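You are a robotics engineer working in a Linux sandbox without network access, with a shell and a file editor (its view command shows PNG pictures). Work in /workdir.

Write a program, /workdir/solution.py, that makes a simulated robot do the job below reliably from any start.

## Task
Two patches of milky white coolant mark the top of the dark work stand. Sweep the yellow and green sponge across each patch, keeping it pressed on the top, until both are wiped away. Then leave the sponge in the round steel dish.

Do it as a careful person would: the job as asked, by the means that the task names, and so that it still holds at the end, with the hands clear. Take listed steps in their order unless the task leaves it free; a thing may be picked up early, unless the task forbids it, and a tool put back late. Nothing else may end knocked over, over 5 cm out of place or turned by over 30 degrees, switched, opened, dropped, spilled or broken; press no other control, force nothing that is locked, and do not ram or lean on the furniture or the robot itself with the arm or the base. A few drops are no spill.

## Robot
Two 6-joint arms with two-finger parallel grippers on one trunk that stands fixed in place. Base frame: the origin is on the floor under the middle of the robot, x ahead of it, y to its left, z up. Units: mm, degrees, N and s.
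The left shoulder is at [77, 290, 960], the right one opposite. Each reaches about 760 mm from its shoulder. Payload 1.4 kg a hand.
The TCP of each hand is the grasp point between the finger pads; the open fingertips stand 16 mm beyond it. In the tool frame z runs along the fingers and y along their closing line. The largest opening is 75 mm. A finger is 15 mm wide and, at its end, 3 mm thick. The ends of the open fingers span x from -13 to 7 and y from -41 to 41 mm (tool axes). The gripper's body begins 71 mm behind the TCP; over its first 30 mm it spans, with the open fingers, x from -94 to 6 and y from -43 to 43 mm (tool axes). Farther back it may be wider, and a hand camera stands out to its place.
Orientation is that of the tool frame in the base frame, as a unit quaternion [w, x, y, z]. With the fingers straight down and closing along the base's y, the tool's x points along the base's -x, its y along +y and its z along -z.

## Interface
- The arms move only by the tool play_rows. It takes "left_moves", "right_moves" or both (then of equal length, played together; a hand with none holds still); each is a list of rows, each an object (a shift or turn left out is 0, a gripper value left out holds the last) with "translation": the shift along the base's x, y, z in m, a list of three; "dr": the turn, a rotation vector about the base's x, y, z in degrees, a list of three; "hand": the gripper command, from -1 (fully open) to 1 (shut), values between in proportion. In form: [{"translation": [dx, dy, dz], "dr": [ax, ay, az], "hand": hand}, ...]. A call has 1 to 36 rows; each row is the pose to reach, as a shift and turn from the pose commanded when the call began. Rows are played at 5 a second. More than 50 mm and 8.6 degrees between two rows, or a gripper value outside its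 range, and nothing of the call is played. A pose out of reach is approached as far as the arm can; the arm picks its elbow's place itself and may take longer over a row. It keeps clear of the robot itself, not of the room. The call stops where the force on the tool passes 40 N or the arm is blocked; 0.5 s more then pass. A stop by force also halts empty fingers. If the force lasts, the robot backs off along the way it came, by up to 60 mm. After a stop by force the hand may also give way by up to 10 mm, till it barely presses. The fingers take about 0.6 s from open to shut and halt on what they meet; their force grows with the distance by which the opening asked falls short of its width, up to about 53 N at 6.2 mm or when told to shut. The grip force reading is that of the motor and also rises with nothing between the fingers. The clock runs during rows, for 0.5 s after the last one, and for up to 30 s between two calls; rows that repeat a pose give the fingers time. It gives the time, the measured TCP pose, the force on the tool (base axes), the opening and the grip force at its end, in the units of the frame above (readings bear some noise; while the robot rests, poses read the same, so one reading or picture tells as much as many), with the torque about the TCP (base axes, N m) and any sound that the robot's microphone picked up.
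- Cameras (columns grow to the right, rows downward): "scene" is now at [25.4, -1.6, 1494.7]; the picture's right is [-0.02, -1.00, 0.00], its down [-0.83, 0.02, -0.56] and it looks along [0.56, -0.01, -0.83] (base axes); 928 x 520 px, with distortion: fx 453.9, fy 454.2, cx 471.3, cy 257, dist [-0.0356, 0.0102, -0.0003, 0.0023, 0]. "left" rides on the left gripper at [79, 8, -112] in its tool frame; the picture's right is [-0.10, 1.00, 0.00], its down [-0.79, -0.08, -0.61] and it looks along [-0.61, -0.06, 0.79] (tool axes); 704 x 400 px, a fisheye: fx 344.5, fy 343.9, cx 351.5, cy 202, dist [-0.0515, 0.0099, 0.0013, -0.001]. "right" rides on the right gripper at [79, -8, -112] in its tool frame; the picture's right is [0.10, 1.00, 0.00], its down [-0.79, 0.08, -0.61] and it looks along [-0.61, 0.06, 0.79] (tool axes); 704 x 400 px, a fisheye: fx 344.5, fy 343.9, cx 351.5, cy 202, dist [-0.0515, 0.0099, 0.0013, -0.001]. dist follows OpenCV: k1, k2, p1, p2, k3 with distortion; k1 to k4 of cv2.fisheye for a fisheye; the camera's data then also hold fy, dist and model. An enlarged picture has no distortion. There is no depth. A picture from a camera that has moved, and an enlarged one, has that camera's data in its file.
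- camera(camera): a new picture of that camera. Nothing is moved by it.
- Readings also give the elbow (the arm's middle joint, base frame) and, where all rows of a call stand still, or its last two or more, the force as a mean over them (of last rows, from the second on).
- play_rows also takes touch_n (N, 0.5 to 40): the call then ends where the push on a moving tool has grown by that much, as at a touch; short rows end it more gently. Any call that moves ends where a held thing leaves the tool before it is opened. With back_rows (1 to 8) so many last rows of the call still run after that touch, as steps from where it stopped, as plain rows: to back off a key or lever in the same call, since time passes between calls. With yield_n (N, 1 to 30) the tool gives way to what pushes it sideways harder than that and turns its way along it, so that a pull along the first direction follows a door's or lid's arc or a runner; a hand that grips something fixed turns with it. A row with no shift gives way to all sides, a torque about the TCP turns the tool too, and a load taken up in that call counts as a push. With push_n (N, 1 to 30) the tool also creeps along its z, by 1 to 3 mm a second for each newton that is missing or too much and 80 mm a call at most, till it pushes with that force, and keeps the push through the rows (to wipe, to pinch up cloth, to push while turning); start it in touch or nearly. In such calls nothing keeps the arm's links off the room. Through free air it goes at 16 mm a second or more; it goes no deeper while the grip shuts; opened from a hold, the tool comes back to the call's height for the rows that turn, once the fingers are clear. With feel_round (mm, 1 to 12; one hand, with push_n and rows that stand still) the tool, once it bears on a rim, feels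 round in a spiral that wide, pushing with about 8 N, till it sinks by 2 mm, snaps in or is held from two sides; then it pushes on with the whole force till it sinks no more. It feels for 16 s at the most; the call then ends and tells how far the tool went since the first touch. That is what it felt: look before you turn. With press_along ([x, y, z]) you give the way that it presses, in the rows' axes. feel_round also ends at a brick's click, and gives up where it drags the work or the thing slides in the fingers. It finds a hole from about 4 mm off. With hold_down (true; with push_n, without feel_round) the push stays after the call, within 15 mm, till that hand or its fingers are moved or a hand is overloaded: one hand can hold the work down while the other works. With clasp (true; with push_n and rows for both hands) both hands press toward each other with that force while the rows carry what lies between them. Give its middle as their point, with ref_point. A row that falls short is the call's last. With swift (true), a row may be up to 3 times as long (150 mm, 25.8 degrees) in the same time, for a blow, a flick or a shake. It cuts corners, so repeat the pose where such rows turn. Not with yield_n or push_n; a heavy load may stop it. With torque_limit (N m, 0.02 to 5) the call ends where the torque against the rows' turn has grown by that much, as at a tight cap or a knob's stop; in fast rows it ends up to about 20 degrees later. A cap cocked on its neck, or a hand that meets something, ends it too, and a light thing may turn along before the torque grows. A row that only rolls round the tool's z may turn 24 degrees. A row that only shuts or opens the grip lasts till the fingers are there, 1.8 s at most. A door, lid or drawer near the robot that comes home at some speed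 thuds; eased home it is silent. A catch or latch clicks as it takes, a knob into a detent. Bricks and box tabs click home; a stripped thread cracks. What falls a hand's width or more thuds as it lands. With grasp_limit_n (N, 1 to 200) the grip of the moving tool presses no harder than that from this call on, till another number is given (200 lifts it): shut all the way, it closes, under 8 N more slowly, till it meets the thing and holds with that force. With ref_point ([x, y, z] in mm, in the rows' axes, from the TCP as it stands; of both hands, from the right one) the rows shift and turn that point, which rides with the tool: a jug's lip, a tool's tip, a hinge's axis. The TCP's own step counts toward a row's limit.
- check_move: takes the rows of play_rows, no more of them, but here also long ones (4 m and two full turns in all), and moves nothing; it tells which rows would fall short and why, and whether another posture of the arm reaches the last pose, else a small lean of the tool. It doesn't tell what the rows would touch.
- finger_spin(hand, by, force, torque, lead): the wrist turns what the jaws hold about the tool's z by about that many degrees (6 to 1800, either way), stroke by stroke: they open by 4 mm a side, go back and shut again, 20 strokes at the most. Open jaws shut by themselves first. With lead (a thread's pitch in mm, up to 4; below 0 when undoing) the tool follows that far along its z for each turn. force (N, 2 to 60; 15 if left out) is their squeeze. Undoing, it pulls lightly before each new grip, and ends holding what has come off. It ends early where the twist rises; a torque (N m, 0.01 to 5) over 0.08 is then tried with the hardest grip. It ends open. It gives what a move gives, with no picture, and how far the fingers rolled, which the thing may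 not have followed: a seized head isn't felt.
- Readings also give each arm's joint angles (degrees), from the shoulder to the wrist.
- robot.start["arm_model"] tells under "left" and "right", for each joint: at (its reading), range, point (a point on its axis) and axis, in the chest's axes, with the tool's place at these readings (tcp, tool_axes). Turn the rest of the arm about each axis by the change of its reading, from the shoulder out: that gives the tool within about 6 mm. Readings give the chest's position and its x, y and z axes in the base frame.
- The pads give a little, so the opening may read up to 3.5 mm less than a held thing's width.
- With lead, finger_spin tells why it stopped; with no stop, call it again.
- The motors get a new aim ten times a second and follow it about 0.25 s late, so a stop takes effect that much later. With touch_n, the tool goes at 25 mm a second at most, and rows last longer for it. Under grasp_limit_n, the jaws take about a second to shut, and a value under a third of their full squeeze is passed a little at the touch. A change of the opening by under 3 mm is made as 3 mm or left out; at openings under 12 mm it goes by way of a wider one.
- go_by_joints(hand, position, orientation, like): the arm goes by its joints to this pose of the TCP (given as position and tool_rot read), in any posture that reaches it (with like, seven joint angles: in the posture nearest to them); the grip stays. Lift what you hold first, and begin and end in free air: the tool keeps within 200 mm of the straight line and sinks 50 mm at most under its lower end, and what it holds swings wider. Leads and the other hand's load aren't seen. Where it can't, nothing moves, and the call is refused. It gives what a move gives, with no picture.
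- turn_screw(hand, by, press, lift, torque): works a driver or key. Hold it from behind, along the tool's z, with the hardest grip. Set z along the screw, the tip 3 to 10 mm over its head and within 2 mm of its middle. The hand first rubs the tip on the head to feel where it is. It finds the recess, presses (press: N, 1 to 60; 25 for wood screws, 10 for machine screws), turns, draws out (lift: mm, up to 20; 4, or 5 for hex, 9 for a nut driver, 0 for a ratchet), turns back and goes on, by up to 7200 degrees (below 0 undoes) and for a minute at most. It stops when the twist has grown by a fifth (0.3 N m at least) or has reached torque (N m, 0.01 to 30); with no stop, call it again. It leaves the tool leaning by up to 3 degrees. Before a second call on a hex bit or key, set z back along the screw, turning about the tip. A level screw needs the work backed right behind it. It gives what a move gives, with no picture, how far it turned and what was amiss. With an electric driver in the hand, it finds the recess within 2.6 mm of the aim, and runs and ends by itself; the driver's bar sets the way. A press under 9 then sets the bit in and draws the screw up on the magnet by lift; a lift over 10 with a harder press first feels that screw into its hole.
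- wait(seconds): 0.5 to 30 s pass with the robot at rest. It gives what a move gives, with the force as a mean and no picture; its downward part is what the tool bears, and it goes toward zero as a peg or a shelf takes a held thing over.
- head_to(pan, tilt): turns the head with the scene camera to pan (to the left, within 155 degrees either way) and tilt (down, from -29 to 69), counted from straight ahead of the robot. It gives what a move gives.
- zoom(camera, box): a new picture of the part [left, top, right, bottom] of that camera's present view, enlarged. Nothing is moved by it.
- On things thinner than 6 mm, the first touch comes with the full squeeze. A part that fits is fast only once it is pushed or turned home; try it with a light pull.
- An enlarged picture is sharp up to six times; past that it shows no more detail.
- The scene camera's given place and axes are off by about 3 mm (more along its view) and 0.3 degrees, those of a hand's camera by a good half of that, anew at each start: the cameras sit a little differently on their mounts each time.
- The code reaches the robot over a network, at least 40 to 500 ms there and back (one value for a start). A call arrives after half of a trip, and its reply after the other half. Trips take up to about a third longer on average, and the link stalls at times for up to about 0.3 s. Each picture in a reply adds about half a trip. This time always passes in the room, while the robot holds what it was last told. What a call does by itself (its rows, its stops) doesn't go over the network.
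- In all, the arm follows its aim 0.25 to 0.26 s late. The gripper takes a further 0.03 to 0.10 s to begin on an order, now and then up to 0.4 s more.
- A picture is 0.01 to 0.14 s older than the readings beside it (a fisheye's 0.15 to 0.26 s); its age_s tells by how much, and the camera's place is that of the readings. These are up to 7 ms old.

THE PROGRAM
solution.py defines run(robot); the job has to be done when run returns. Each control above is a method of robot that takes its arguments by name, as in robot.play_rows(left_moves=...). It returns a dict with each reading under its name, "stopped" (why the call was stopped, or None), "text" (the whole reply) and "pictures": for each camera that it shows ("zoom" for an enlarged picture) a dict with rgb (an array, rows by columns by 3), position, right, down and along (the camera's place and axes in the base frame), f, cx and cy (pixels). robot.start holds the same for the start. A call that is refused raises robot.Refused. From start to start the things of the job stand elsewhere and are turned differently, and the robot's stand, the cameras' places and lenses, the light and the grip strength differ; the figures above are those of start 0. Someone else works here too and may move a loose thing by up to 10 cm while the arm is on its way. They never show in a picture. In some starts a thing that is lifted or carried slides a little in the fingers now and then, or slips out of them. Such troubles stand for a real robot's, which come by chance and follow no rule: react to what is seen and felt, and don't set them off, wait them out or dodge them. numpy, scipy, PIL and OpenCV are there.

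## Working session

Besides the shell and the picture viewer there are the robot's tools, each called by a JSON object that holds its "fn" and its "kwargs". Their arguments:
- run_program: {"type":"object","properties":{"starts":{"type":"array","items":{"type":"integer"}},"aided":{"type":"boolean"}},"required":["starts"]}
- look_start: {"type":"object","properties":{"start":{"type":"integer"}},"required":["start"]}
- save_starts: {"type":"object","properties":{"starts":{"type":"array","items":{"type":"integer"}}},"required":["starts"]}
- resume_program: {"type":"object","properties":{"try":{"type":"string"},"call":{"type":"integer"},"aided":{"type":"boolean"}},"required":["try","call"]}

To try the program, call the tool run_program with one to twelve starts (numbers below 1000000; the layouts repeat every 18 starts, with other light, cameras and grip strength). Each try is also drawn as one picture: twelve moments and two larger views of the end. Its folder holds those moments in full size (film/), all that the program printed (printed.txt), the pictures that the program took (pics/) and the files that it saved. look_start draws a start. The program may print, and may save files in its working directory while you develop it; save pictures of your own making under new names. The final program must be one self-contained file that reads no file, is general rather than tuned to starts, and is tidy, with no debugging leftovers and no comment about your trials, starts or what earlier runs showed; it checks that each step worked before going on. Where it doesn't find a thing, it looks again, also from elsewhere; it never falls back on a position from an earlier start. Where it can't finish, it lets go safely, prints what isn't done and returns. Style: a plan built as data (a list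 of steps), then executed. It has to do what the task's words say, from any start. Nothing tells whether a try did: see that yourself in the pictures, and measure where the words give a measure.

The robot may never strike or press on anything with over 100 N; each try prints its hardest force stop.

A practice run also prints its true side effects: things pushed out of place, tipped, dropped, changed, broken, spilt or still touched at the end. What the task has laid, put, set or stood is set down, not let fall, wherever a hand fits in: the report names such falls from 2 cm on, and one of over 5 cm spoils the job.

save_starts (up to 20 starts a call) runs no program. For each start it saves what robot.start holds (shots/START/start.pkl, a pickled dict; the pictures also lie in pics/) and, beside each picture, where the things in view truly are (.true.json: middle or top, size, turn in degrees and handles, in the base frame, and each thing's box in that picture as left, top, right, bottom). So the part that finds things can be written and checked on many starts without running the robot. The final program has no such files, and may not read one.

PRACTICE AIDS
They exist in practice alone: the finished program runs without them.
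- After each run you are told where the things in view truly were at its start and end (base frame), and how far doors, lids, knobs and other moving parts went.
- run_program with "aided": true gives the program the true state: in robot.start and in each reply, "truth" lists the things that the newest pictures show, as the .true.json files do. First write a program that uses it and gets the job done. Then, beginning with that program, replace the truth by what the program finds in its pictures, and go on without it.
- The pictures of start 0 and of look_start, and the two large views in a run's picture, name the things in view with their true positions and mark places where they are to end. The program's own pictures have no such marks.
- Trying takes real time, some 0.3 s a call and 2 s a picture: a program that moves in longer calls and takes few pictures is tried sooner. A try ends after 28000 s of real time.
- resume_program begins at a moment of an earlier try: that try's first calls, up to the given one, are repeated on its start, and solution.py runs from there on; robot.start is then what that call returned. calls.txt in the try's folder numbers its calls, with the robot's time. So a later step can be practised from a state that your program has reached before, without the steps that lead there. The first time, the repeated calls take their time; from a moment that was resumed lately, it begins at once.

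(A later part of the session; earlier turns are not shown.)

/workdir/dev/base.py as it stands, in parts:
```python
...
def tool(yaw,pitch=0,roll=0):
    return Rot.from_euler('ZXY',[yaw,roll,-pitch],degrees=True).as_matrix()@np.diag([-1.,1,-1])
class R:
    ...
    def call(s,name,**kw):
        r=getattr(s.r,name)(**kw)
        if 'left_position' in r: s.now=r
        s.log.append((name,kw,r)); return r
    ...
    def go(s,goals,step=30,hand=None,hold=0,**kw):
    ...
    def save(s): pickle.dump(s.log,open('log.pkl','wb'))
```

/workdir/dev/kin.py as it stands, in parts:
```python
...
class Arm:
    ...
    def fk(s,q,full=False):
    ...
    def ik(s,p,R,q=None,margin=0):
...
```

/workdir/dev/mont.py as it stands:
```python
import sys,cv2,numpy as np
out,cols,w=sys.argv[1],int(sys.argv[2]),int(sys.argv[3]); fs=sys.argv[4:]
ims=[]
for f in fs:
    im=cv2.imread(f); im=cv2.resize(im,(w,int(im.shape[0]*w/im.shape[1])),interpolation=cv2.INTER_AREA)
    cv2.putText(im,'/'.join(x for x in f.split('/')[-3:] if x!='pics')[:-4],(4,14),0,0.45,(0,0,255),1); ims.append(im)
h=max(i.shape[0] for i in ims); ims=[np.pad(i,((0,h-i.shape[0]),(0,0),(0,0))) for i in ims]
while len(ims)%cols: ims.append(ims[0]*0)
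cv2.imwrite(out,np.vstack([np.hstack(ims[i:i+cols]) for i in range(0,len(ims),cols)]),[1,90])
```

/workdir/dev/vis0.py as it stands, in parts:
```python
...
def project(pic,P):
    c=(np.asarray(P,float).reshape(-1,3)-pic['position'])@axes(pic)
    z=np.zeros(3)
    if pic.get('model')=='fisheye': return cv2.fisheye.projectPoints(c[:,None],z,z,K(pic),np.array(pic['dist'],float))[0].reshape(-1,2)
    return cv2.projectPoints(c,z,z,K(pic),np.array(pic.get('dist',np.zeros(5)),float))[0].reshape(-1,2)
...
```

View /workdir/view/a.jpg

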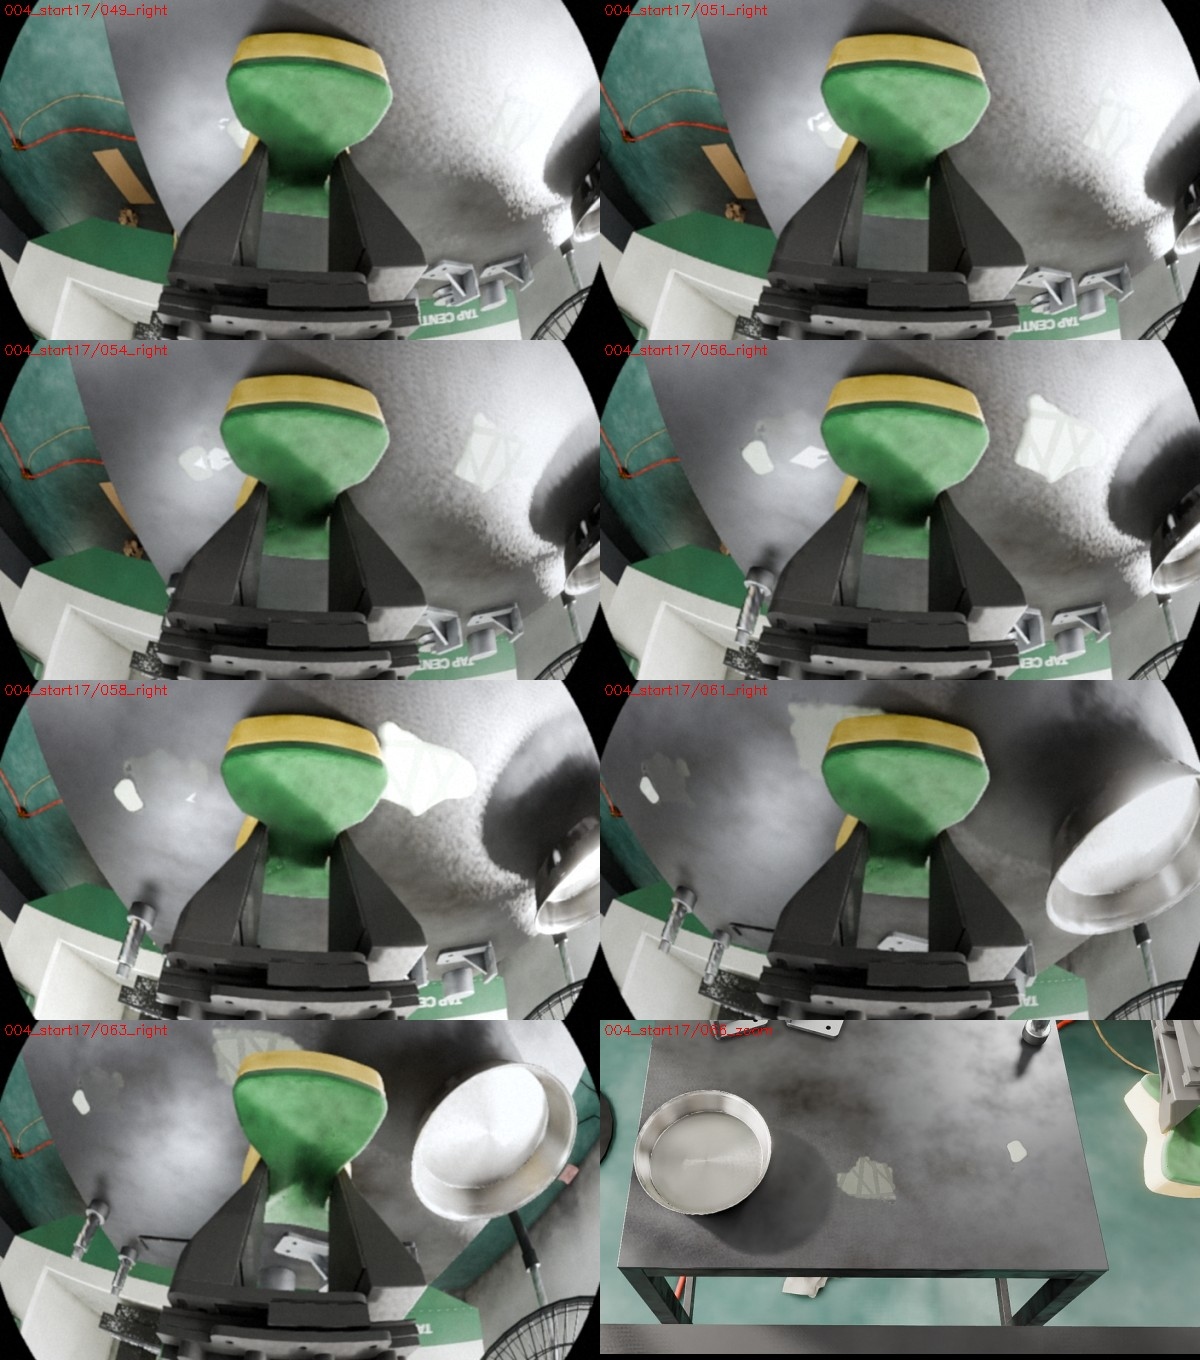

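```bash
cd /workdir; 
cat > dev/e2.py <<'EOF'
def sp(r):
    for t in r.get('truth',[]):
        if t['name']=='sponge': print('   sponge',t['centre'],t['corners'],t['top_z'])
def run(robot):
    s=R(robot)
    p,Rm=s.cmd['right']
    def look():
        q=s.cmd['right'][0]
        s.go({'right':([q[0],q[1],850],Rm)})
        s.go({'right':([280,-380,950],Rm)})
        s.call('zoom',camera='scene',box=[440,270,610,365])
    def down(x,y):
        s.go({'right':([x,y,800],Rm)})
        s.go({'right':([x,y,750],Rm)},step=10,hold=2)
    s.go({'right':(p+[0,0,60],Rm)})
    look()
    for k in range(3):
        down(352,15 if k%2==0 else -125)
        s.go({'right':([352,-135 if k%2==0 else 25,750],Rm)},step=15)
        look()
    down(378,-140)
    for k in range(4):
        s.go({'right':([378,-275 if k%2==0 else -140,750],Rm)},step=15)
    r=s.call('camera',camera='right'); sp(r)
    look()
    s.save()
EOF
cat dev/base.py dev/e2.py > solution.py
```

```text
(no output)
```

{"fn": "resume_program", "kwargs": {"try": "003_start17", "call": 39, "aided": true}}

```text
start 17: the program ran to its end; ended at 104 s after 32 calls; force stops 0; side effects: crew sponge is still touched; picture: runs/005_start17/film.png
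truly, at the start (base frame, mm): sponge middle [472.0, -42.0, 736.0]; steel parts dish middle [368.0, 124.0, 741.0], turned 173.0 degrees; cast angle bracket middle [569.0, 101.0, 742.0], turned -69.0 degrees; cast angle bracket middle [571.0, 1.0, 742.0], turned -108.0 degrees; round aluminium billet middle [660.0, 150.0, 740.0], turned 30.0 degrees; turned pulley middle [655.0, 60.0, 733.0], turned 0.0 degrees; round aluminium billet middle [655.0, -30.0, 740.0], turned -30.0 degrees; stepped steel shaft middle [550.0, -278.0, 762.0], turned 120.0 degrees; dark work stand middle [475.0, -50.0, 360.0], turned -90.0 degrees; stepped steel shaft middle [665.0, -110.0, 762.0], turned -60.0 degrees; hex key middle [615.0, -190.0, 722.0], turned -80.0 degrees
truly, at the end (base frame, mm): sponge middle [269.0, -379.0, 914.0]; steel parts dish middle [368.0, 124.0, 741.0], turned 173.0 degrees; low pedestal fan rotor middle [136.0, 571.0, 900.0], turned to 0.0 degrees (shut 0.0, open 360.0); stepped steel shaft middle [550.0, -278.0, 762.0], turned 120.0 degrees; cast angle bracket middle [569.0, 101.0, 742.0], turned -69.0 degrees; hex key middle [615.0, -190.0, 722.0], turned -80.0 degrees; stepped steel shaft middle [665.0, -275.0, 762.0], turned -90.0 degrees
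truly, parts that move: low pedestal fan rotor turns from 0 (shut) to 360 (open) degrees: 0 at the start, 0 to 0 on the way, 0 at the end
  33   0 118  18  94  29] None []
t65.4 right p [352.4  12.8 752. ] err [  0.4 -12.2   2. ] [-2.  -0.2  0.3] F [-3.4, -7.1, 5.8] gap 31.9 9.2 q [46 48  0 89 36 99 46] None []
t66.9 right p [347.   20.1 831.9] err [ -5.   -4.9 -18.1] [-1.1  1.   0.2] F [-1.8, -1.8, -2.5] gap 31.7 8.1 q [47 41  0 82 50 98 46] None []
t70.6 right p [ 275.  -379.7  933.8] err [ -5.    0.3 -16.2] [-0.   1.2  0.1] F [-2.6, 3.4, -3.9] gap 31.7 7.0 q [-20  -8   0 122  57  86 -19] None []
t74.6 right p [347.3  14.6 790.9] err [-4.7 -0.4 -9.1] [0.7 0.6 0.3] F [-5.2, -6.2, 1.0] gap 31.7 7.9 q [46 42  0 90 39 97 45] None []
t76.7 right p [350.6  17.9 754. ] err [-1.4  2.9  4. ] [1.1 0.1 0.3] F [-2.2, -3.2, 5.7] gap 31.9 8.8 q [46 47  0 91 33 97 45] None []
t79.4 right p [ 364.7 -111.9  751.1] err [12.7 23.1  1.1] [ 4.8 -2.7  0.5] F [0.7, 3.5, 5.5] gap 31.9 9.0 q [ 29  33   0 119  13  92  29] None []
t80.9 right p [ 344.9 -136.1  833.4] err [ -7.1  -1.1 -16.6] [0.2 1.7 0.2] F [-1.9, -0.1, -2.0] gap 31.7 7.9 q [ 28  20   0 114  36  94  28] None []
t83.6 right p [ 275.1 -380.7  934.2] err [ -4.9  -0.7 -15.8] [0.  1.6 0. ] F [0.7, 0.2, -2.2] gap 31.7 7.6 q [-20  -8   0 121  58  86 -20] None []
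t86.7 right p [ 373.1 -140.8  790.4] err [-4.9 -0.8 -9.6] [0.3 0.9 0.3] F [-6.0, -3.9, 2.2] gap 31.7 7.4 q [ 26  29   0 112  28  93  25] None []
t88.8 right p [ 377.8 -138.2  752.4] err [-0.2  1.8  2.4] [0.8 0.2 0.4] F [-2.1, -0.4, 7.0] gap 31.9 9.3 q [ 26  35   0 114  20  93  25] None []
t91.2 right p [ 390.7 -258.   748.7] err [12.7 17.  -1.3] [ 3.8 -2.3  0.8] F [3.5, 4.0, 5.1] gap 31.9 9.9 q [  5  31   0 123  12  86   5] None []
t93.8 right p [ 383.4 -154.   749.4] err [  5.4 -14.   -0.6] [-2.4 -1.4 -0.1] F [-2.5, -4.5, 7.6] gap 31.9 9.7 q [ 24  35   0 114  19  97  24] None []
t96.2 right p [ 391.3 -258.1  749.1] err [13.3 16.9 -0.9] [ 3.8 -2.3  0.8] F [4.4, 3.9, 5.1] gap 31.9 9.4 q [  5  31   0 123  12  86   5] None []
t98.8 right p [ 383.  -153.7  749.5] err [  5.  -13.7  -0.5] [-2.3 -1.3 -0.2] F [-1.6, -5.6, 8.0] gap 31.9 9.6 q [ 24  35   0 114  19  96  24] None []
   sponge [385.0, -164.0, 736.0] [[429.0, -136.0, 736.0], [343.0, -131.0, 748.0], [342.0, -195.0, 727.0], [425.0, -198.0, 727.0]] 755.0
t100.6 right p [ 372.7 -144.4  833.6] err [ -5.3  -4.4 -16.4] [-0.7  1.4  0.3] F [2.9, -0.2, -2.8] gap 31.7 7.3 q [ 25  24   0 108  38  94  25] None []
t103.3 right p [ 272.5 -380.9  935.5] err [ -7.5  -0.9 -14.5] [0.1 1.5 0. ] F [0.0, 1.8, -3.7] gap 31.7 8.1 q [-20  -8   0 121  58  86 -20] None []
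```

```bash
cd /workdir; D=$(ls -d runs/* | tail -1); python3 dev/mont.py view/a.jpg 2 700 $(ls $D/pics/*zoom.png)
```

```text
(no output)
```

View /workdir/view/a.jpg

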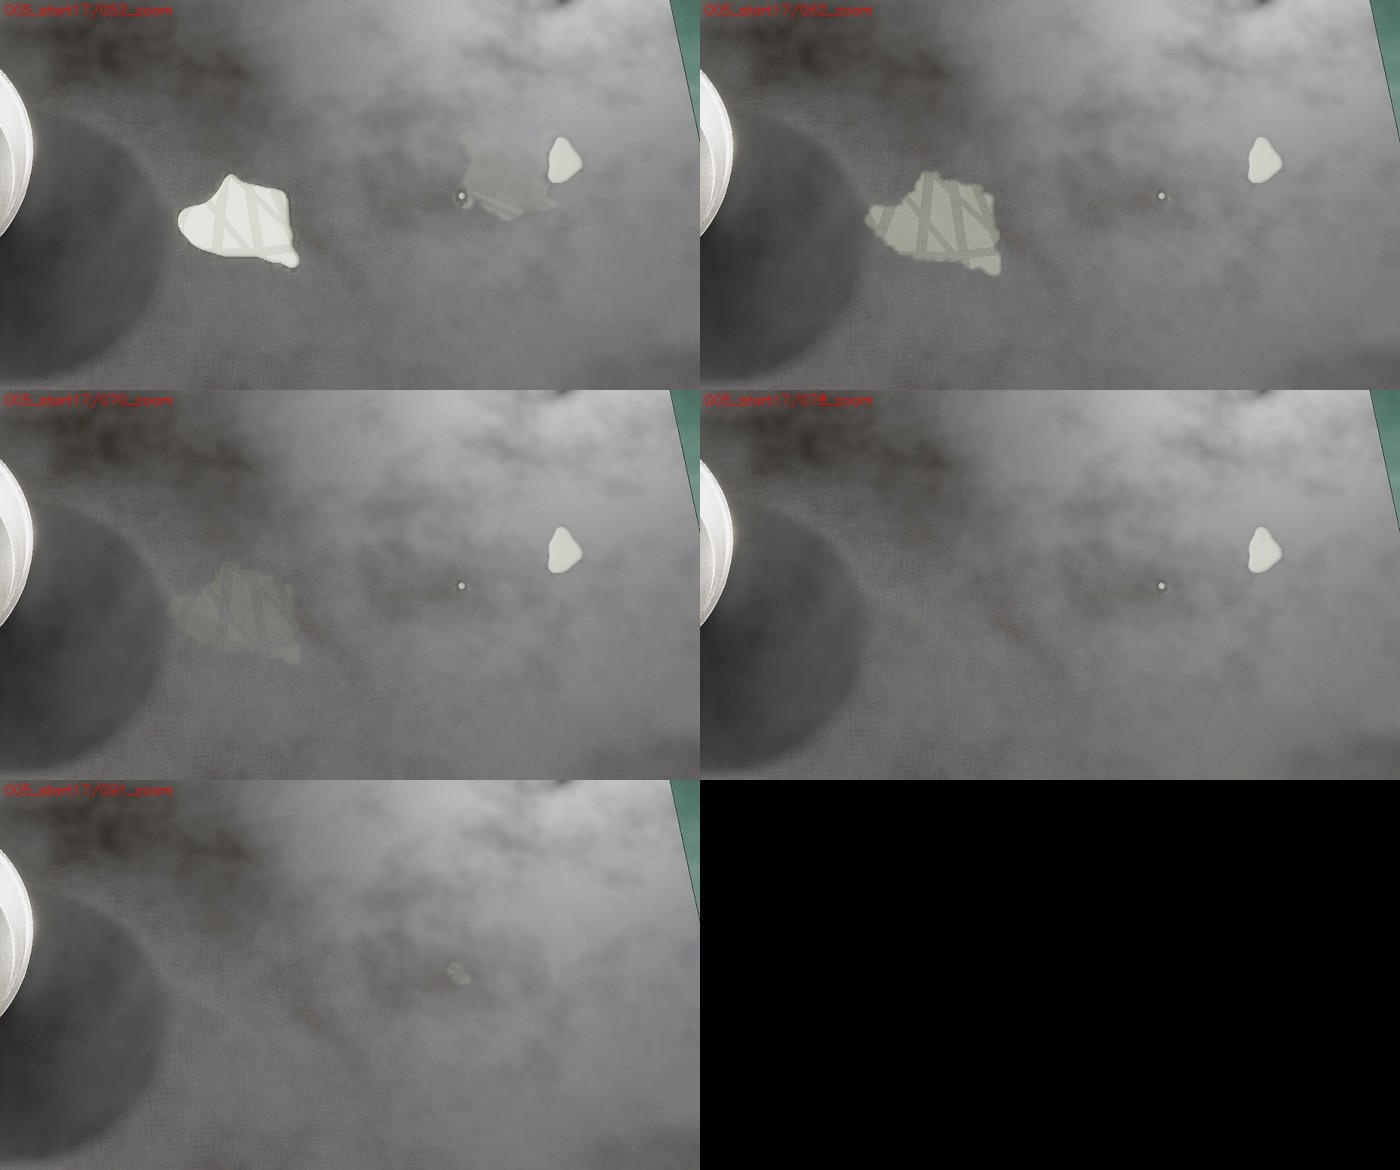

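```bash
cd /workdir; 
cat > dev/e3.py <<'EOF'
def run(robot):
    s=R(robot); s.show=lambda *a:None
    up={h:(s.cmd[h][0]*[1,1,0]+[0,0,1040],tool(0)) for h in s.cmd}
    s.go(up)
    r=s.go({'left':([280,260,1080],tool(0)),'right':([280,-260,1080],tool(0))})
    r=s.call('head_to',pan=0,tilt=58)
    r=s.call('camera',camera='scene'); pic=r['pictures']['scene']
    P=np.array([[x,y,720.] for x in (225,850) for y in (-340,340)])
    c=(P-pic['position'])@np.column_stack([pic['right'],pic['down'],pic['along']])
    u=c[:,:2]/c[:,2:]*pic['f']+[pic['cx'],pic['cy']]
    box=[int(v) for v in (*u.min(0),*u.max(0))]
    r=s.call('zoom',camera='scene',box=box)
    print(box,r['text'],r['pictures']['zoom']['rgb'].shape,pic['f'],r['pictures']['zoom']['f'])
    s.save()
EOF
cat dev/base.py dev/e3.py > solution.py
```

```text
(no output)
```

{"fn": "run_program", "kwargs": {"starts": [0,1,2,3,4,5,6,7], "aided": true}}

```text
start 0: the program ran to its end; ended at 4 s after 5 calls; force stops 0; side effects: crew sponge was laid on the spill, not wiped over it; picture: runs/006_start0/film.png
truly, at the start (base frame, mm): sponge middle [568.0, -64.0, 736.0]; steel parts dish middle [442.0, 139.0, 741.0], turned -174.0 degrees; stepped steel shaft middle [650.0, -228.0, 762.0], turned 120.0 degrees
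truly, at the end (base frame, mm): sponge middle [568.0, -64.0, 736.0]; steel parts dish middle [442.0, 139.0, 741.0], turned -174.0 degrees; stepped steel shaft middle [650.0, -228.0, 762.0], turned 120.0 degrees
[268, 135, 673, 398] 1.95 times; it has an f, cx and cy of its own (518, 928, 3) 453.9 884.8

start 1: the program ran to its end; ended at 5 s after 5 calls; force stops 0; side effects: crew sponge was laid on the spill, not wiped over it; picture: runs/006_start1/film.png
truly, at the start (base frame, mm): sponge middle [573.0, -130.0, 736.0]; steel parts dish middle [468.0, 204.0, 741.0], turned 5.0 degrees; stepped steel shaft middle [600.0, -228.0, 762.0], turned 120.0 degrees; cast angle bracket middle [619.0, 151.0, 742.0], turned -69.0 degrees; cast angle bracket middle [621.0, 51.0, 742.0], turned -108.0 degrees; hex key middle [665.0, -140.0, 722.0], turned -80.0 degrees; stepped steel shaft middle [715.0, -225.0, 762.0], turned -90.0 degrees; dark work stand middle [525.0, 0.0, 360.0], turned -90.0 degrees; turned pulley middle [705.0, 110.0, 733.0], turned 0.0 degrees; round aluminium billet middle [705.0, 20.0, 740.0], turned -30.0 degrees; round aluminium billet middle [710.0, 200.0, 740.0], turned 30.0 degrees; stepped steel shaft middle [715.0, -60.0, 762.0], turned -60.0 degrees
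truly, at the end (base frame, mm): sponge middle [573.0, -130.0, 736.0]; steel parts dish middle [468.0, 204.0, 741.0], turned 5.0 degrees; stepped steel shaft middle [600.0, -228.0, 762.0], turned 120.0 degrees; low pedestal fan rotor middle [186.0, 621.0, 900.0], turned to 0.0 degrees (shut 0.0, open 360.0); cast angle bracket middle [619.0, 151.0, 742.0], turned -69.0 degrees
truly, parts that move: low pedestal fan rotor turns from 0 (shut) to 360 (open) degrees: 0 at the start, 0 to 0 on the way, 0 at the end
[311, 160, 630, 368] 2.46 times; it has an f, cx and cy of its own (518, 928, 3) 357.8 881.9

start 2: the program ran to its end; ended at 5 s after 5 calls; force stops 0; side effects: crew sponge was laid on the spill, not wiped over it; picture: runs/006_start2/film.png
truly, at the start (base frame, mm): sponge middle [511.0, -129.0, 736.0]; steel parts dish middle [428.0, 165.0, 741.0], turned -109.0 degrees; cast angle bracket middle [571.0, 51.0, 742.0], turned -108.0 degrees; cast angle bracket middle [569.0, 151.0, 742.0], turned -69.0 degrees; dark work stand middle [475.0, 0.0, 360.0], turned -90.0 degrees; round aluminium billet middle [655.0, 20.0, 740.0], turned -30.0 degrees; turned pulley middle [655.0, 110.0, 733.0], turned 0.0 degrees; round aluminium billet middle [660.0, 200.0, 740.0], turned 30.0 degrees; stepped steel shaft middle [665.0, -60.0, 762.0], turned -60.0 degrees; hex key middle [615.0, -140.0, 722.0], turned -80.0 degrees; stepped steel shaft middle [550.0, -228.0, 762.0], turned 120.0 degrees
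truly, at the end (base frame, mm): sponge middle [511.0, -129.0, 736.0]; steel parts dish middle [428.0, 165.0, 741.0], turned -109.0 degrees; cast angle bracket middle [569.0, 151.0, 742.0], turned -69.0 degrees; cast angle bracket middle [571.0, 51.0, 742.0], turned -108.0 degrees; turned pulley middle [655.0, 110.0, 733.0], turned 0.0 degrees
[318, 165, 624, 364] 2.58 times; it has an f, cx and cy of its own (518, 928, 3) 342.3 881.7

start 3: the program ran to its end; ended at 4 s after 5 calls; force stops 0; side effects: crew sponge was laid on the spill, not wiped over it; picture: runs/006_start3/film.png
truly, at the start (base frame, mm): sponge middle [542.0, -72.0, 736.0]; steel parts dish middle [464.0, 178.0, 741.0], turned -124.0 degrees; stepped steel shaft middle [600.0, -228.0, 762.0], turned 120.0 degrees; hex key middle [665.0, -140.0, 722.0], turned -80.0 degrees; stepped steel shaft middle [715.0, -225.0, 762.0], turned -90.0 degrees; cast angle bracket middle [621.0, 51.0, 742.0], turned -108.0 degrees; stepped steel shaft middle [715.0, -60.0, 762.0], turned -60.0 degrees; dark work stand middle [525.0, 0.0, 360.0], turned -90.0 degrees; cast angle bracket middle [619.0, 151.0, 742.0], turned -69.0 degrees; round aluminium billet middle [705.0, 20.0, 740.0], turned -30.0 degrees
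truly, at the end (base frame, mm): sponge middle [542.0, -72.0, 736.0]; steel parts dish middle [464.0, 178.0, 741.0], turned -124.0 degrees; stepped steel shaft middle [600.0, -228.0, 762.0], turned 120.0 degrees; hex key middle [665.0, -140.0, 722.0], turned -80.0 degrees; cast angle bracket middle [619.0, 151.0, 742.0], turned -69.0 degrees; cast angle bracket middle [621.0, 51.0, 742.0], turned -108.0 degrees
[280, 143, 661, 390] 2.08 times; it has an f, cx and cy of its own (518, 928, 3) 426.7 885.5

start 4: the program ran to its end; ended at 5 s after 5 calls; force stops 0; side effects: crew sponge was laid on the spill, not wiped over it; picture: runs/006_start4/film.png
truly, at the start (base frame, mm): sponge middle [618.0, -48.0, 736.0]; steel parts dish middle [438.0, 152.0, 741.0], turned -11.0 degrees; cast angle bracket middle [669.0, 151.0, 742.0], turned -69.0 degrees; cast angle bracket middle [671.0, 51.0, 742.0], turned -108.0 degrees; stepped steel shaft middle [650.0, -228.0, 762.0], turned 120.0 degrees; dark work stand middle [575.0, 0.0, 360.0], turned -90.0 degrees; turned pulley middle [755.0, 110.0, 733.0], turned 0.0 degrees; round aluminium billet middle [760.0, 200.0, 740.0], turned 30.0 degrees; round aluminium billet middle [755.0, 20.0, 740.0], turned -30.0 degrees
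truly, at the end (base frame, mm): sponge middle [618.0, -48.0, 736.0]; steel parts dish middle [438.0, 152.0, 741.0], turned -11.0 degrees; cast angle bracket middle [669.0, 151.0, 742.0], turned -69.0 degrees; stepped steel shaft middle [650.0, -228.0, 762.0], turned 120.0 degrees
[323, 168, 618, 360] 2.67 times; it has an f, cx and cy of its own (518, 928, 3) 330.7 882.9

start 5: the program ran to its end; ended at 4 s after 5 calls; force stops 0; side effects: crew sponge was laid on the spill, not wiped over it; picture: runs/006_start5/film.png
truly, at the start (base frame, mm): sponge middle [475.0, -3.0, 736.0]; steel parts dish middle [322.0, 158.0, 741.0], turned 67.0 degrees; stepped steel shaft middle [550.0, -228.0, 762.0], turned 120.0 degrees; hex key middle [615.0, -140.0, 722.0], turned -80.0 degrees; stepped steel shaft middle [665.0, -225.0, 762.0], turned -90.0 degrees; cast angle bracket middle [571.0, 51.0, 742.0], turned -108.0 degrees; stepped steel shaft middle [665.0, -60.0, 762.0], turned -60.0 degrees; dark work stand middle [475.0, 0.0, 360.0], turned -90.0 degrees; round aluminium billet middle [655.0, 20.0, 740.0], turned -30.0 degrees; cast angle bracket middle [569.0, 151.0, 742.0], turned -69.0 degrees; turned pulley middle [655.0, 110.0, 733.0], turned 0.0 degrees
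truly, at the end (base frame, mm): sponge middle [475.0, -3.0, 736.0]; steel parts dish middle [322.0, 158.0, 741.0], turned 67.0 degrees; stepped steel shaft middle [550.0, -228.0, 762.0], turned 120.0 degrees; hex key middle [615.0, -140.0, 722.0], turned -80.0 degrees; stepped steel shaft middle [665.0, -225.0, 762.0], turned -90.0 degrees; stepped steel shaft middle [665.0, -60.0, 762.0], turned -60.0 degrees; cast angle bracket middle [571.0, 51.0, 742.0], turned -108.0 degrees; cast angle bracket middle [569.0, 151.0, 742.0], turned -69.0 degrees; round aluminium billet middle [655.0, 20.0, 740.0], turned -30.0 degrees
[322, 167, 620, 361] 2.64 times; it has an f, cx and cy of its own (518, 928, 3) 333.6 881.8

start 6: the program ran to its end; ended at 4 s after 5 calls; force stops 0; side effects: crew sponge was laid on the spill, not wiped over it; picture: runs/006_start6/film.png
truly, at the start (base frame, mm): sponge middle [515.0, -31.0, 736.0]; steel parts dish middle [414.0, 200.0, 741.0], turned -166.0 degrees; stepped steel shaft middle [550.0, -178.0, 762.0], turned 120.0 degrees; hex key middle [615.0, -90.0, 722.0], turned -80.0 degrees; stepped steel shaft middle [665.0, -175.0, 762.0], turned -90.0 degrees; stepped steel shaft middle [665.0, -10.0, 762.0], turned -60.0 degrees; cast angle bracket middle [569.0, 201.0, 742.0], turned -69.0 degrees; cast angle bracket middle [571.0, 101.0, 742.0], turned -108.0 degrees; dark work stand middle [475.0, 50.0, 360.0], turned -90.0 degrees; round aluminium billet middle [655.0, 70.0, 740.0], turned -30.0 degrees
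truly, at the end (base frame, mm): sponge middle [515.0, -31.0, 736.0]; steel parts dish middle [414.0, 200.0, 741.0], turned -166.0 degrees; stepped steel shaft middle [550.0, -178.0, 762.0], turned 120.0 degrees; hex key middle [615.0, -90.0, 722.0], turned -80.0 degrees; cast angle bracket middle [569.0, 201.0, 742.0], turned -69.0 degrees; cast angle bracket middle [571.0, 101.0, 742.0], turned -108.0 degrees; stepped steel shaft middle [665.0, -175.0, 762.0], turned -90.0 degrees; stepped steel shaft middle [665.0, -10.0, 762.0], turned -60.0 degrees
[269, 135, 673, 398] 1.95 times; it has an f, cx and cy of its own (518, 928, 3) 453.2 883.5

start 7: the program ran to its end; ended at 4 s after 5 calls; force stops 0; side effects: crew sponge was laid on the spill, not wiped over it; picture: runs/006_start7/film.png
truly, at the start (base frame, mm): sponge middle [558.0, -28.0, 736.0]; steel parts dish middle [426.0, 194.0, 741.0], turned 176.0 degrees; stepped steel shaft middle [600.0, -178.0, 762.0], turned 120.0 degrees; cast angle bracket middle [619.0, 201.0, 742.0], turned -69.0 degrees; hex key middle [665.0, -90.0, 722.0], turned -80.0 degrees; cast angle bracket middle [621.0, 101.0, 742.0], turned -108.0 degrees
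truly, at the end (base frame, mm): sponge middle [558.0, -28.0, 736.0]; steel parts dish middle [426.0, 194.0, 741.0], turned 176.0 degrees; stepped steel shaft middle [600.0, -178.0, 762.0], turned 120.0 degrees; cast angle bracket middle [619.0, 201.0, 742.0], turned -69.0 degrees; cast angle bracket middle [621.0, 101.0, 742.0], turned -108.0 degrees
[303, 156, 638, 373] 2.36 times; it has an f, cx and cy of its own (518, 928, 3) 375.2 886.3
```

```bash
cd /workdir; cat > dev/t2.py <<'EOF'
import sys; sys.path.insert(0,'dev')
from vis0 import *
import pickle,glob
from scipy import ndimage as ndi
np.set_printoptions(precision=1,suppress=True,linewidth=150)
X,Y=np.meshgrid(np.arange(225,850.),np.arange(-340,340.),indexing='ij')
def plan(p,z):
    u=project(p,np.c_[X.ravel(),Y.ravel(),np.full(X.size,z)]).reshape(*X.shape,2).astype(np.float32)
    return cv2.remap(p['rgb'],u[...,0],u[...,1],cv2.INTER_LINEAR,borderMode=cv2.BORDER_REPLICATE)
ims=[]
for d in sorted(glob.glob('runs/006*')):
    p=pickle.load(open(d+'/log.pkl','rb'))[-1][2]['pictures']['zoom']
    im=plan(p,720).astype(np.float32)
    g=cv2.GaussianBlur(im,(0,0),1.2)
    e=np.hypot(cv2.Sobel(g,-1,1,0),cv2.Sobel(g,-1,0,1)).max(2)/8
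    sm=e<4
    lab,n=ndi.label(ndi.binary_opening(sm,iterations=2))
    top=lab==np.argmax(np.bincount(lab[100:500,100:580].ravel())[1:])+1
    ref=np.median(im[top],0)
    print(d,ref,np.percentile(e[top],[50,90,99]))
    out=im.copy(); out[top]=out[top]*[1,.6,.6]
    holes,n=ndi.label(ndi.binary_fill_holes(top)&~top)
    for k in range(1,n+1):
        m=holes==k
        if m.sum()<300: continue
        core=ndi.binary_erosion(m,iterations=5)
        if core.sum()<50: continue
        ring=ndi.binary_dilation(m,iterations=6)&~m
        c=np.median(im[core],0)
        print('   ',int(X[m].mean()),int(Y[m].mean()),m.sum(),c,'ring',np.median(im[ring],0),'cream %.3f'%(1-(c[2]/c[1])/(ref[2]/ref[1])),'spread',np.percentile(im[core][:,1],[5,95]))
    ims.append(cv2.resize(out[::-1,::-1,::-1].astype(np.uint8),None,fx=.6,fy=.6,interpolation=cv2.INTER_AREA))
cv2.imwrite('view/a.jpg',np.vstack([np.hstack(ims[:4]),np.hstack(ims[4:])]))
EOF
python3 dev/t2.py
```

```text
runs/006_start0 [105. 108. 109.] [1.  2.2 3.6]
    451 -8 2865 [228. 231. 226.] ring [103. 106. 106.] cream 0.031 spread [223. 245.]
    575 -66 10671 [ 95. 156. 104.] ring [103. 106. 105.] cream 0.339 spread [102. 188.]
runs/006_start1 [107. 114. 118.] [1.1 2.3 3.6]
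    398 -7 2756 [228. 241. 243.] ring [108. 116. 118.] cream 0.026 spread [225. 247.]
    428 -156 2613 [214. 227. 227.] ring [138. 148. 151.] cream 0.034 spread [225. 231.]
    619 156 4647 [168. 179. 183.] ring [ 89.  96. 100.] cream 0.012 spread [ 37. 214.]
runs/006_start2 [110. 108. 107.] [1.  2.2 3.5]
    353 -9 2789 [232.  228.  218.5] ring [105. 103. 100.] cream 0.033 spread [213.2 234. ]
    383 -158 2630 [218. 215. 205.] ring [137. 136. 135.] cream 0.038 spread [213. 219.]
runs/006_start3 [104. 104. 104.] [1.  2.1 3.6]
    402 -9 2807 [212. 212. 207.] ring [104. 103. 102.] cream 0.024 spread [200. 218.]
    433 -158 2570 [200. 202. 196.] ring [136. 137. 139.] cream 0.030 spread [200. 204.]
    550 -74 10779 [ 93. 143.  95.] ring [98. 97. 97.] cream 0.336 spread [ 73. 162.]
runs/006_start4 [89. 97. 99.] [1.  2.1 3.6]
    447 -8 2821 [211. 218. 215.] ring [92. 98. 98.] cream 0.034 spread [205. 224.]
    622 -50 10203 [ 87. 143.  98.] ring [83. 88. 89.] cream 0.329 spread [ 87. 203.]
    671 153 4516 [158. 165. 167.] ring [77. 82. 85.] cream 0.008 spread [ 38. 194.]
runs/006_start5 [111. 117. 121.] [1.1 2.3 3.6]
    380 -157 2689 [224. 232. 228.] ring [138. 145. 148.] cream 0.050 spread [228. 235.]
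runs/006_start6 [113. 112. 113.] [1.3 2.4 3.6]
    348 43 2975 [231. 234. 230.] ring [103. 102. 100.] cream 0.026 spread [212.1 243. ]
    378 -106 2747 [222. 225. 220.] ring [132. 134. 137.] cream 0.031 spread [219. 230.]
runs/006_start7 [113. 115. 115.] [1.1 2.3 3.6]
    404 41 2904 [230. 237. 230.] ring [106. 106. 102.] cream 0.030 spread [227. 250.]
    434 -106 2692 [226. 234. 227.] ring [141.  145.5 147. ] cream 0.030 spread [231. 238.]
```

View /workdir/view/a.jpg

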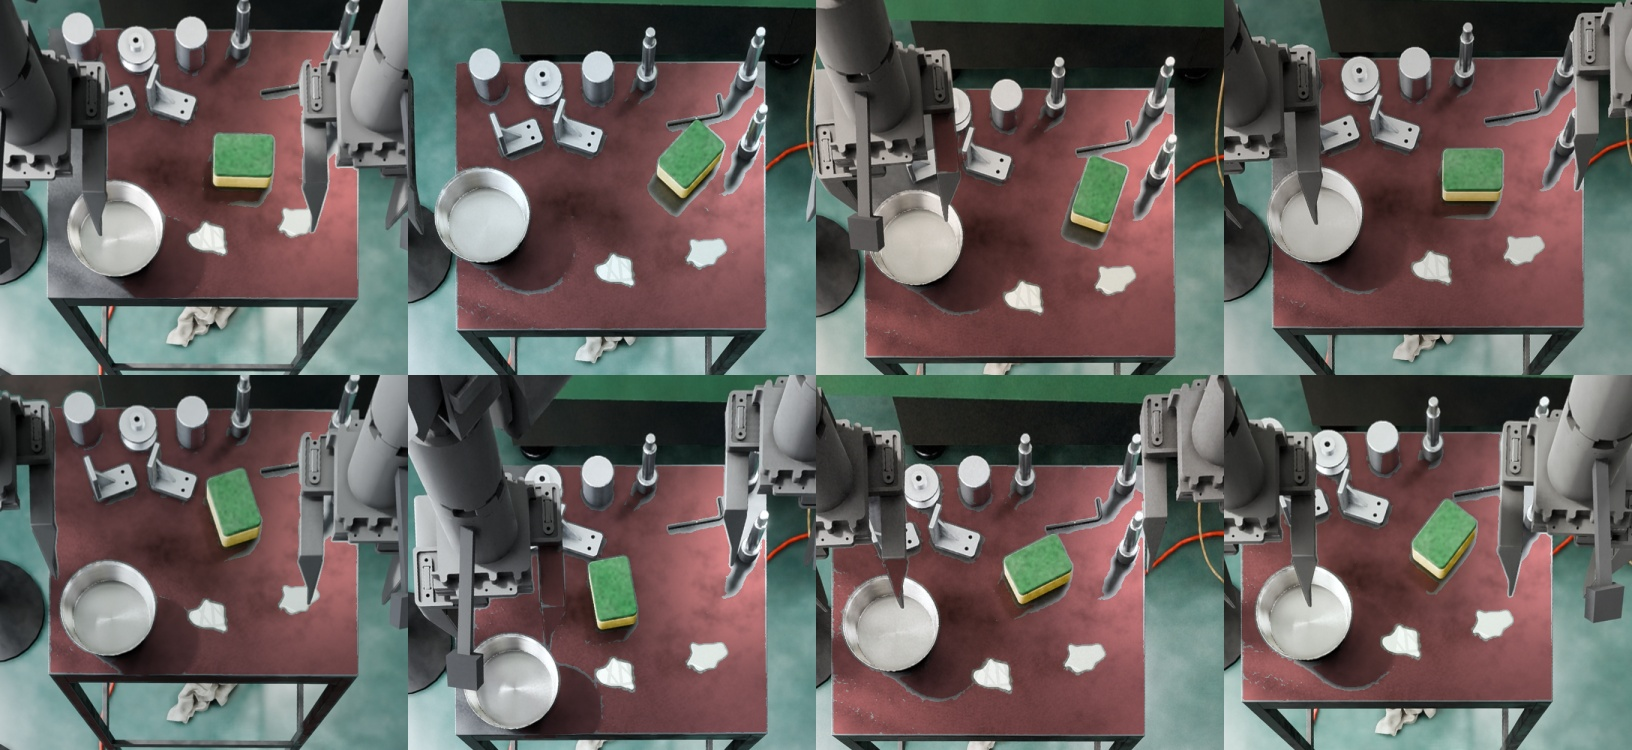

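```bash
cd /workdir; python3 -c "
import pickle
for s in (5,1):
  for n,k,r in pickle.load(open(f'runs/006_start{s}/log.pkl','rb'))[:2]: print(r['stopped'],'|',r['left_position'],r['left_joint angles'],r['right_position'],r['right_joint angles'],r['text'].split('clock')[0][:300])
"
python3 - <<'EOF'
import sys; sys.path.insert(0,'/workdir/dev')
from kin import *
s=pickle.load(open('/workdir/shots/0/start.pkl','rb'))
A=Arm(s,'left')
for p,pi,y in [([280,260,1080],0,0),([260,290,1000],0,0),([260,280,1000],0,0),([280,280,1030],15,0),([240,270,1000],0,0),([220,280,1000],0,0),([280,270,1060],20,0)]:
    q,e=A.ik(np.array(p,float),tool(y,pi)); print(p,pi,q.round(),round(e,1),A.fk(q,True)[2][2:4].round().tolist())
EOF
```

```text
None | [253.8, 100.4, 1031.0] [40.1, 9.2, 0.0, 82.9, 87.6, 90.2, 39.9] [364.2, -150.5, 1008.8] [23.1, 24.9, 0.0, 67.5, 87.4, 89.6, 23.0] 
None | [253.9, 100.3, 1031.0] [40.1, 9.2, 0.0, 82.8, 87.5, 90.2, 39.9] [351.6, -167.0, 1013.9] [21.4, 20.8, 0.0, 72.2, 87.1, 89.6, 21.4] 
None | [374.3, 120.2, 999.3] [26.8, 30.4, 0.0, 61.4, 88.0, 90.4, 26.4] [392.7, -200.0, 1006.0] [14.7, 27.1, 0.0, 64.8, 87.5, 89.6, 14.7] 
None | [298.7, 235.9, 1032.4] [13.0, 4.6, 0.0, 87.7, 87.3, 90.3, 12.9] [311.0, -243.4, 1033.8] [10.7, 7.0, 0.0, 84.8, 87.8, 89.7, 10.9] 
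[280, 260, 1080] 0 [ 9.  4. 76. 88. 90.  9.] 66.6 [[96.0, 295.0, 1224.0], [324.0, 260.0, 1326.0]]
[260, 290, 1000] 0 [  2.  -6. 106.  80.  90.   2.] 0.0 [[53.0, 300.0, 1223.0], [304.0, 290.0, 1240.0]]
[260, 280, 1000] 0 [  5.  -6. 106.  80.  90.   5.] 0.1 [[53.0, 301.0, 1223.0], [304.0, 280.0, 1240.0]]
[280, 280, 1030] 15 [  5. -14. 105.  74.  91.   5.] 0.0 [[16.0, 304.0, 1216.0], [260.0, 282.0, 1273.0]]
[240, 270, 1000] 0 [  8. -10. 109.  81.  90.   8.] 0.0 [[35.0, 303.0, 1220.0], [284.0, 270.0, 1240.0]]
[220, 280, 1000] 0 [  6. -14. 113.  82.  90.   6.] 0.0 [[14.0, 304.0, 1216.0], [264.0, 280.0, 1240.0]]
[280, 270, 1060] 20 [  8. -16. 100.  77.  93.   8.] 0.0 [[6.0, 308.0, 1213.0], [240.0, 274.0, 1301.0]]
```

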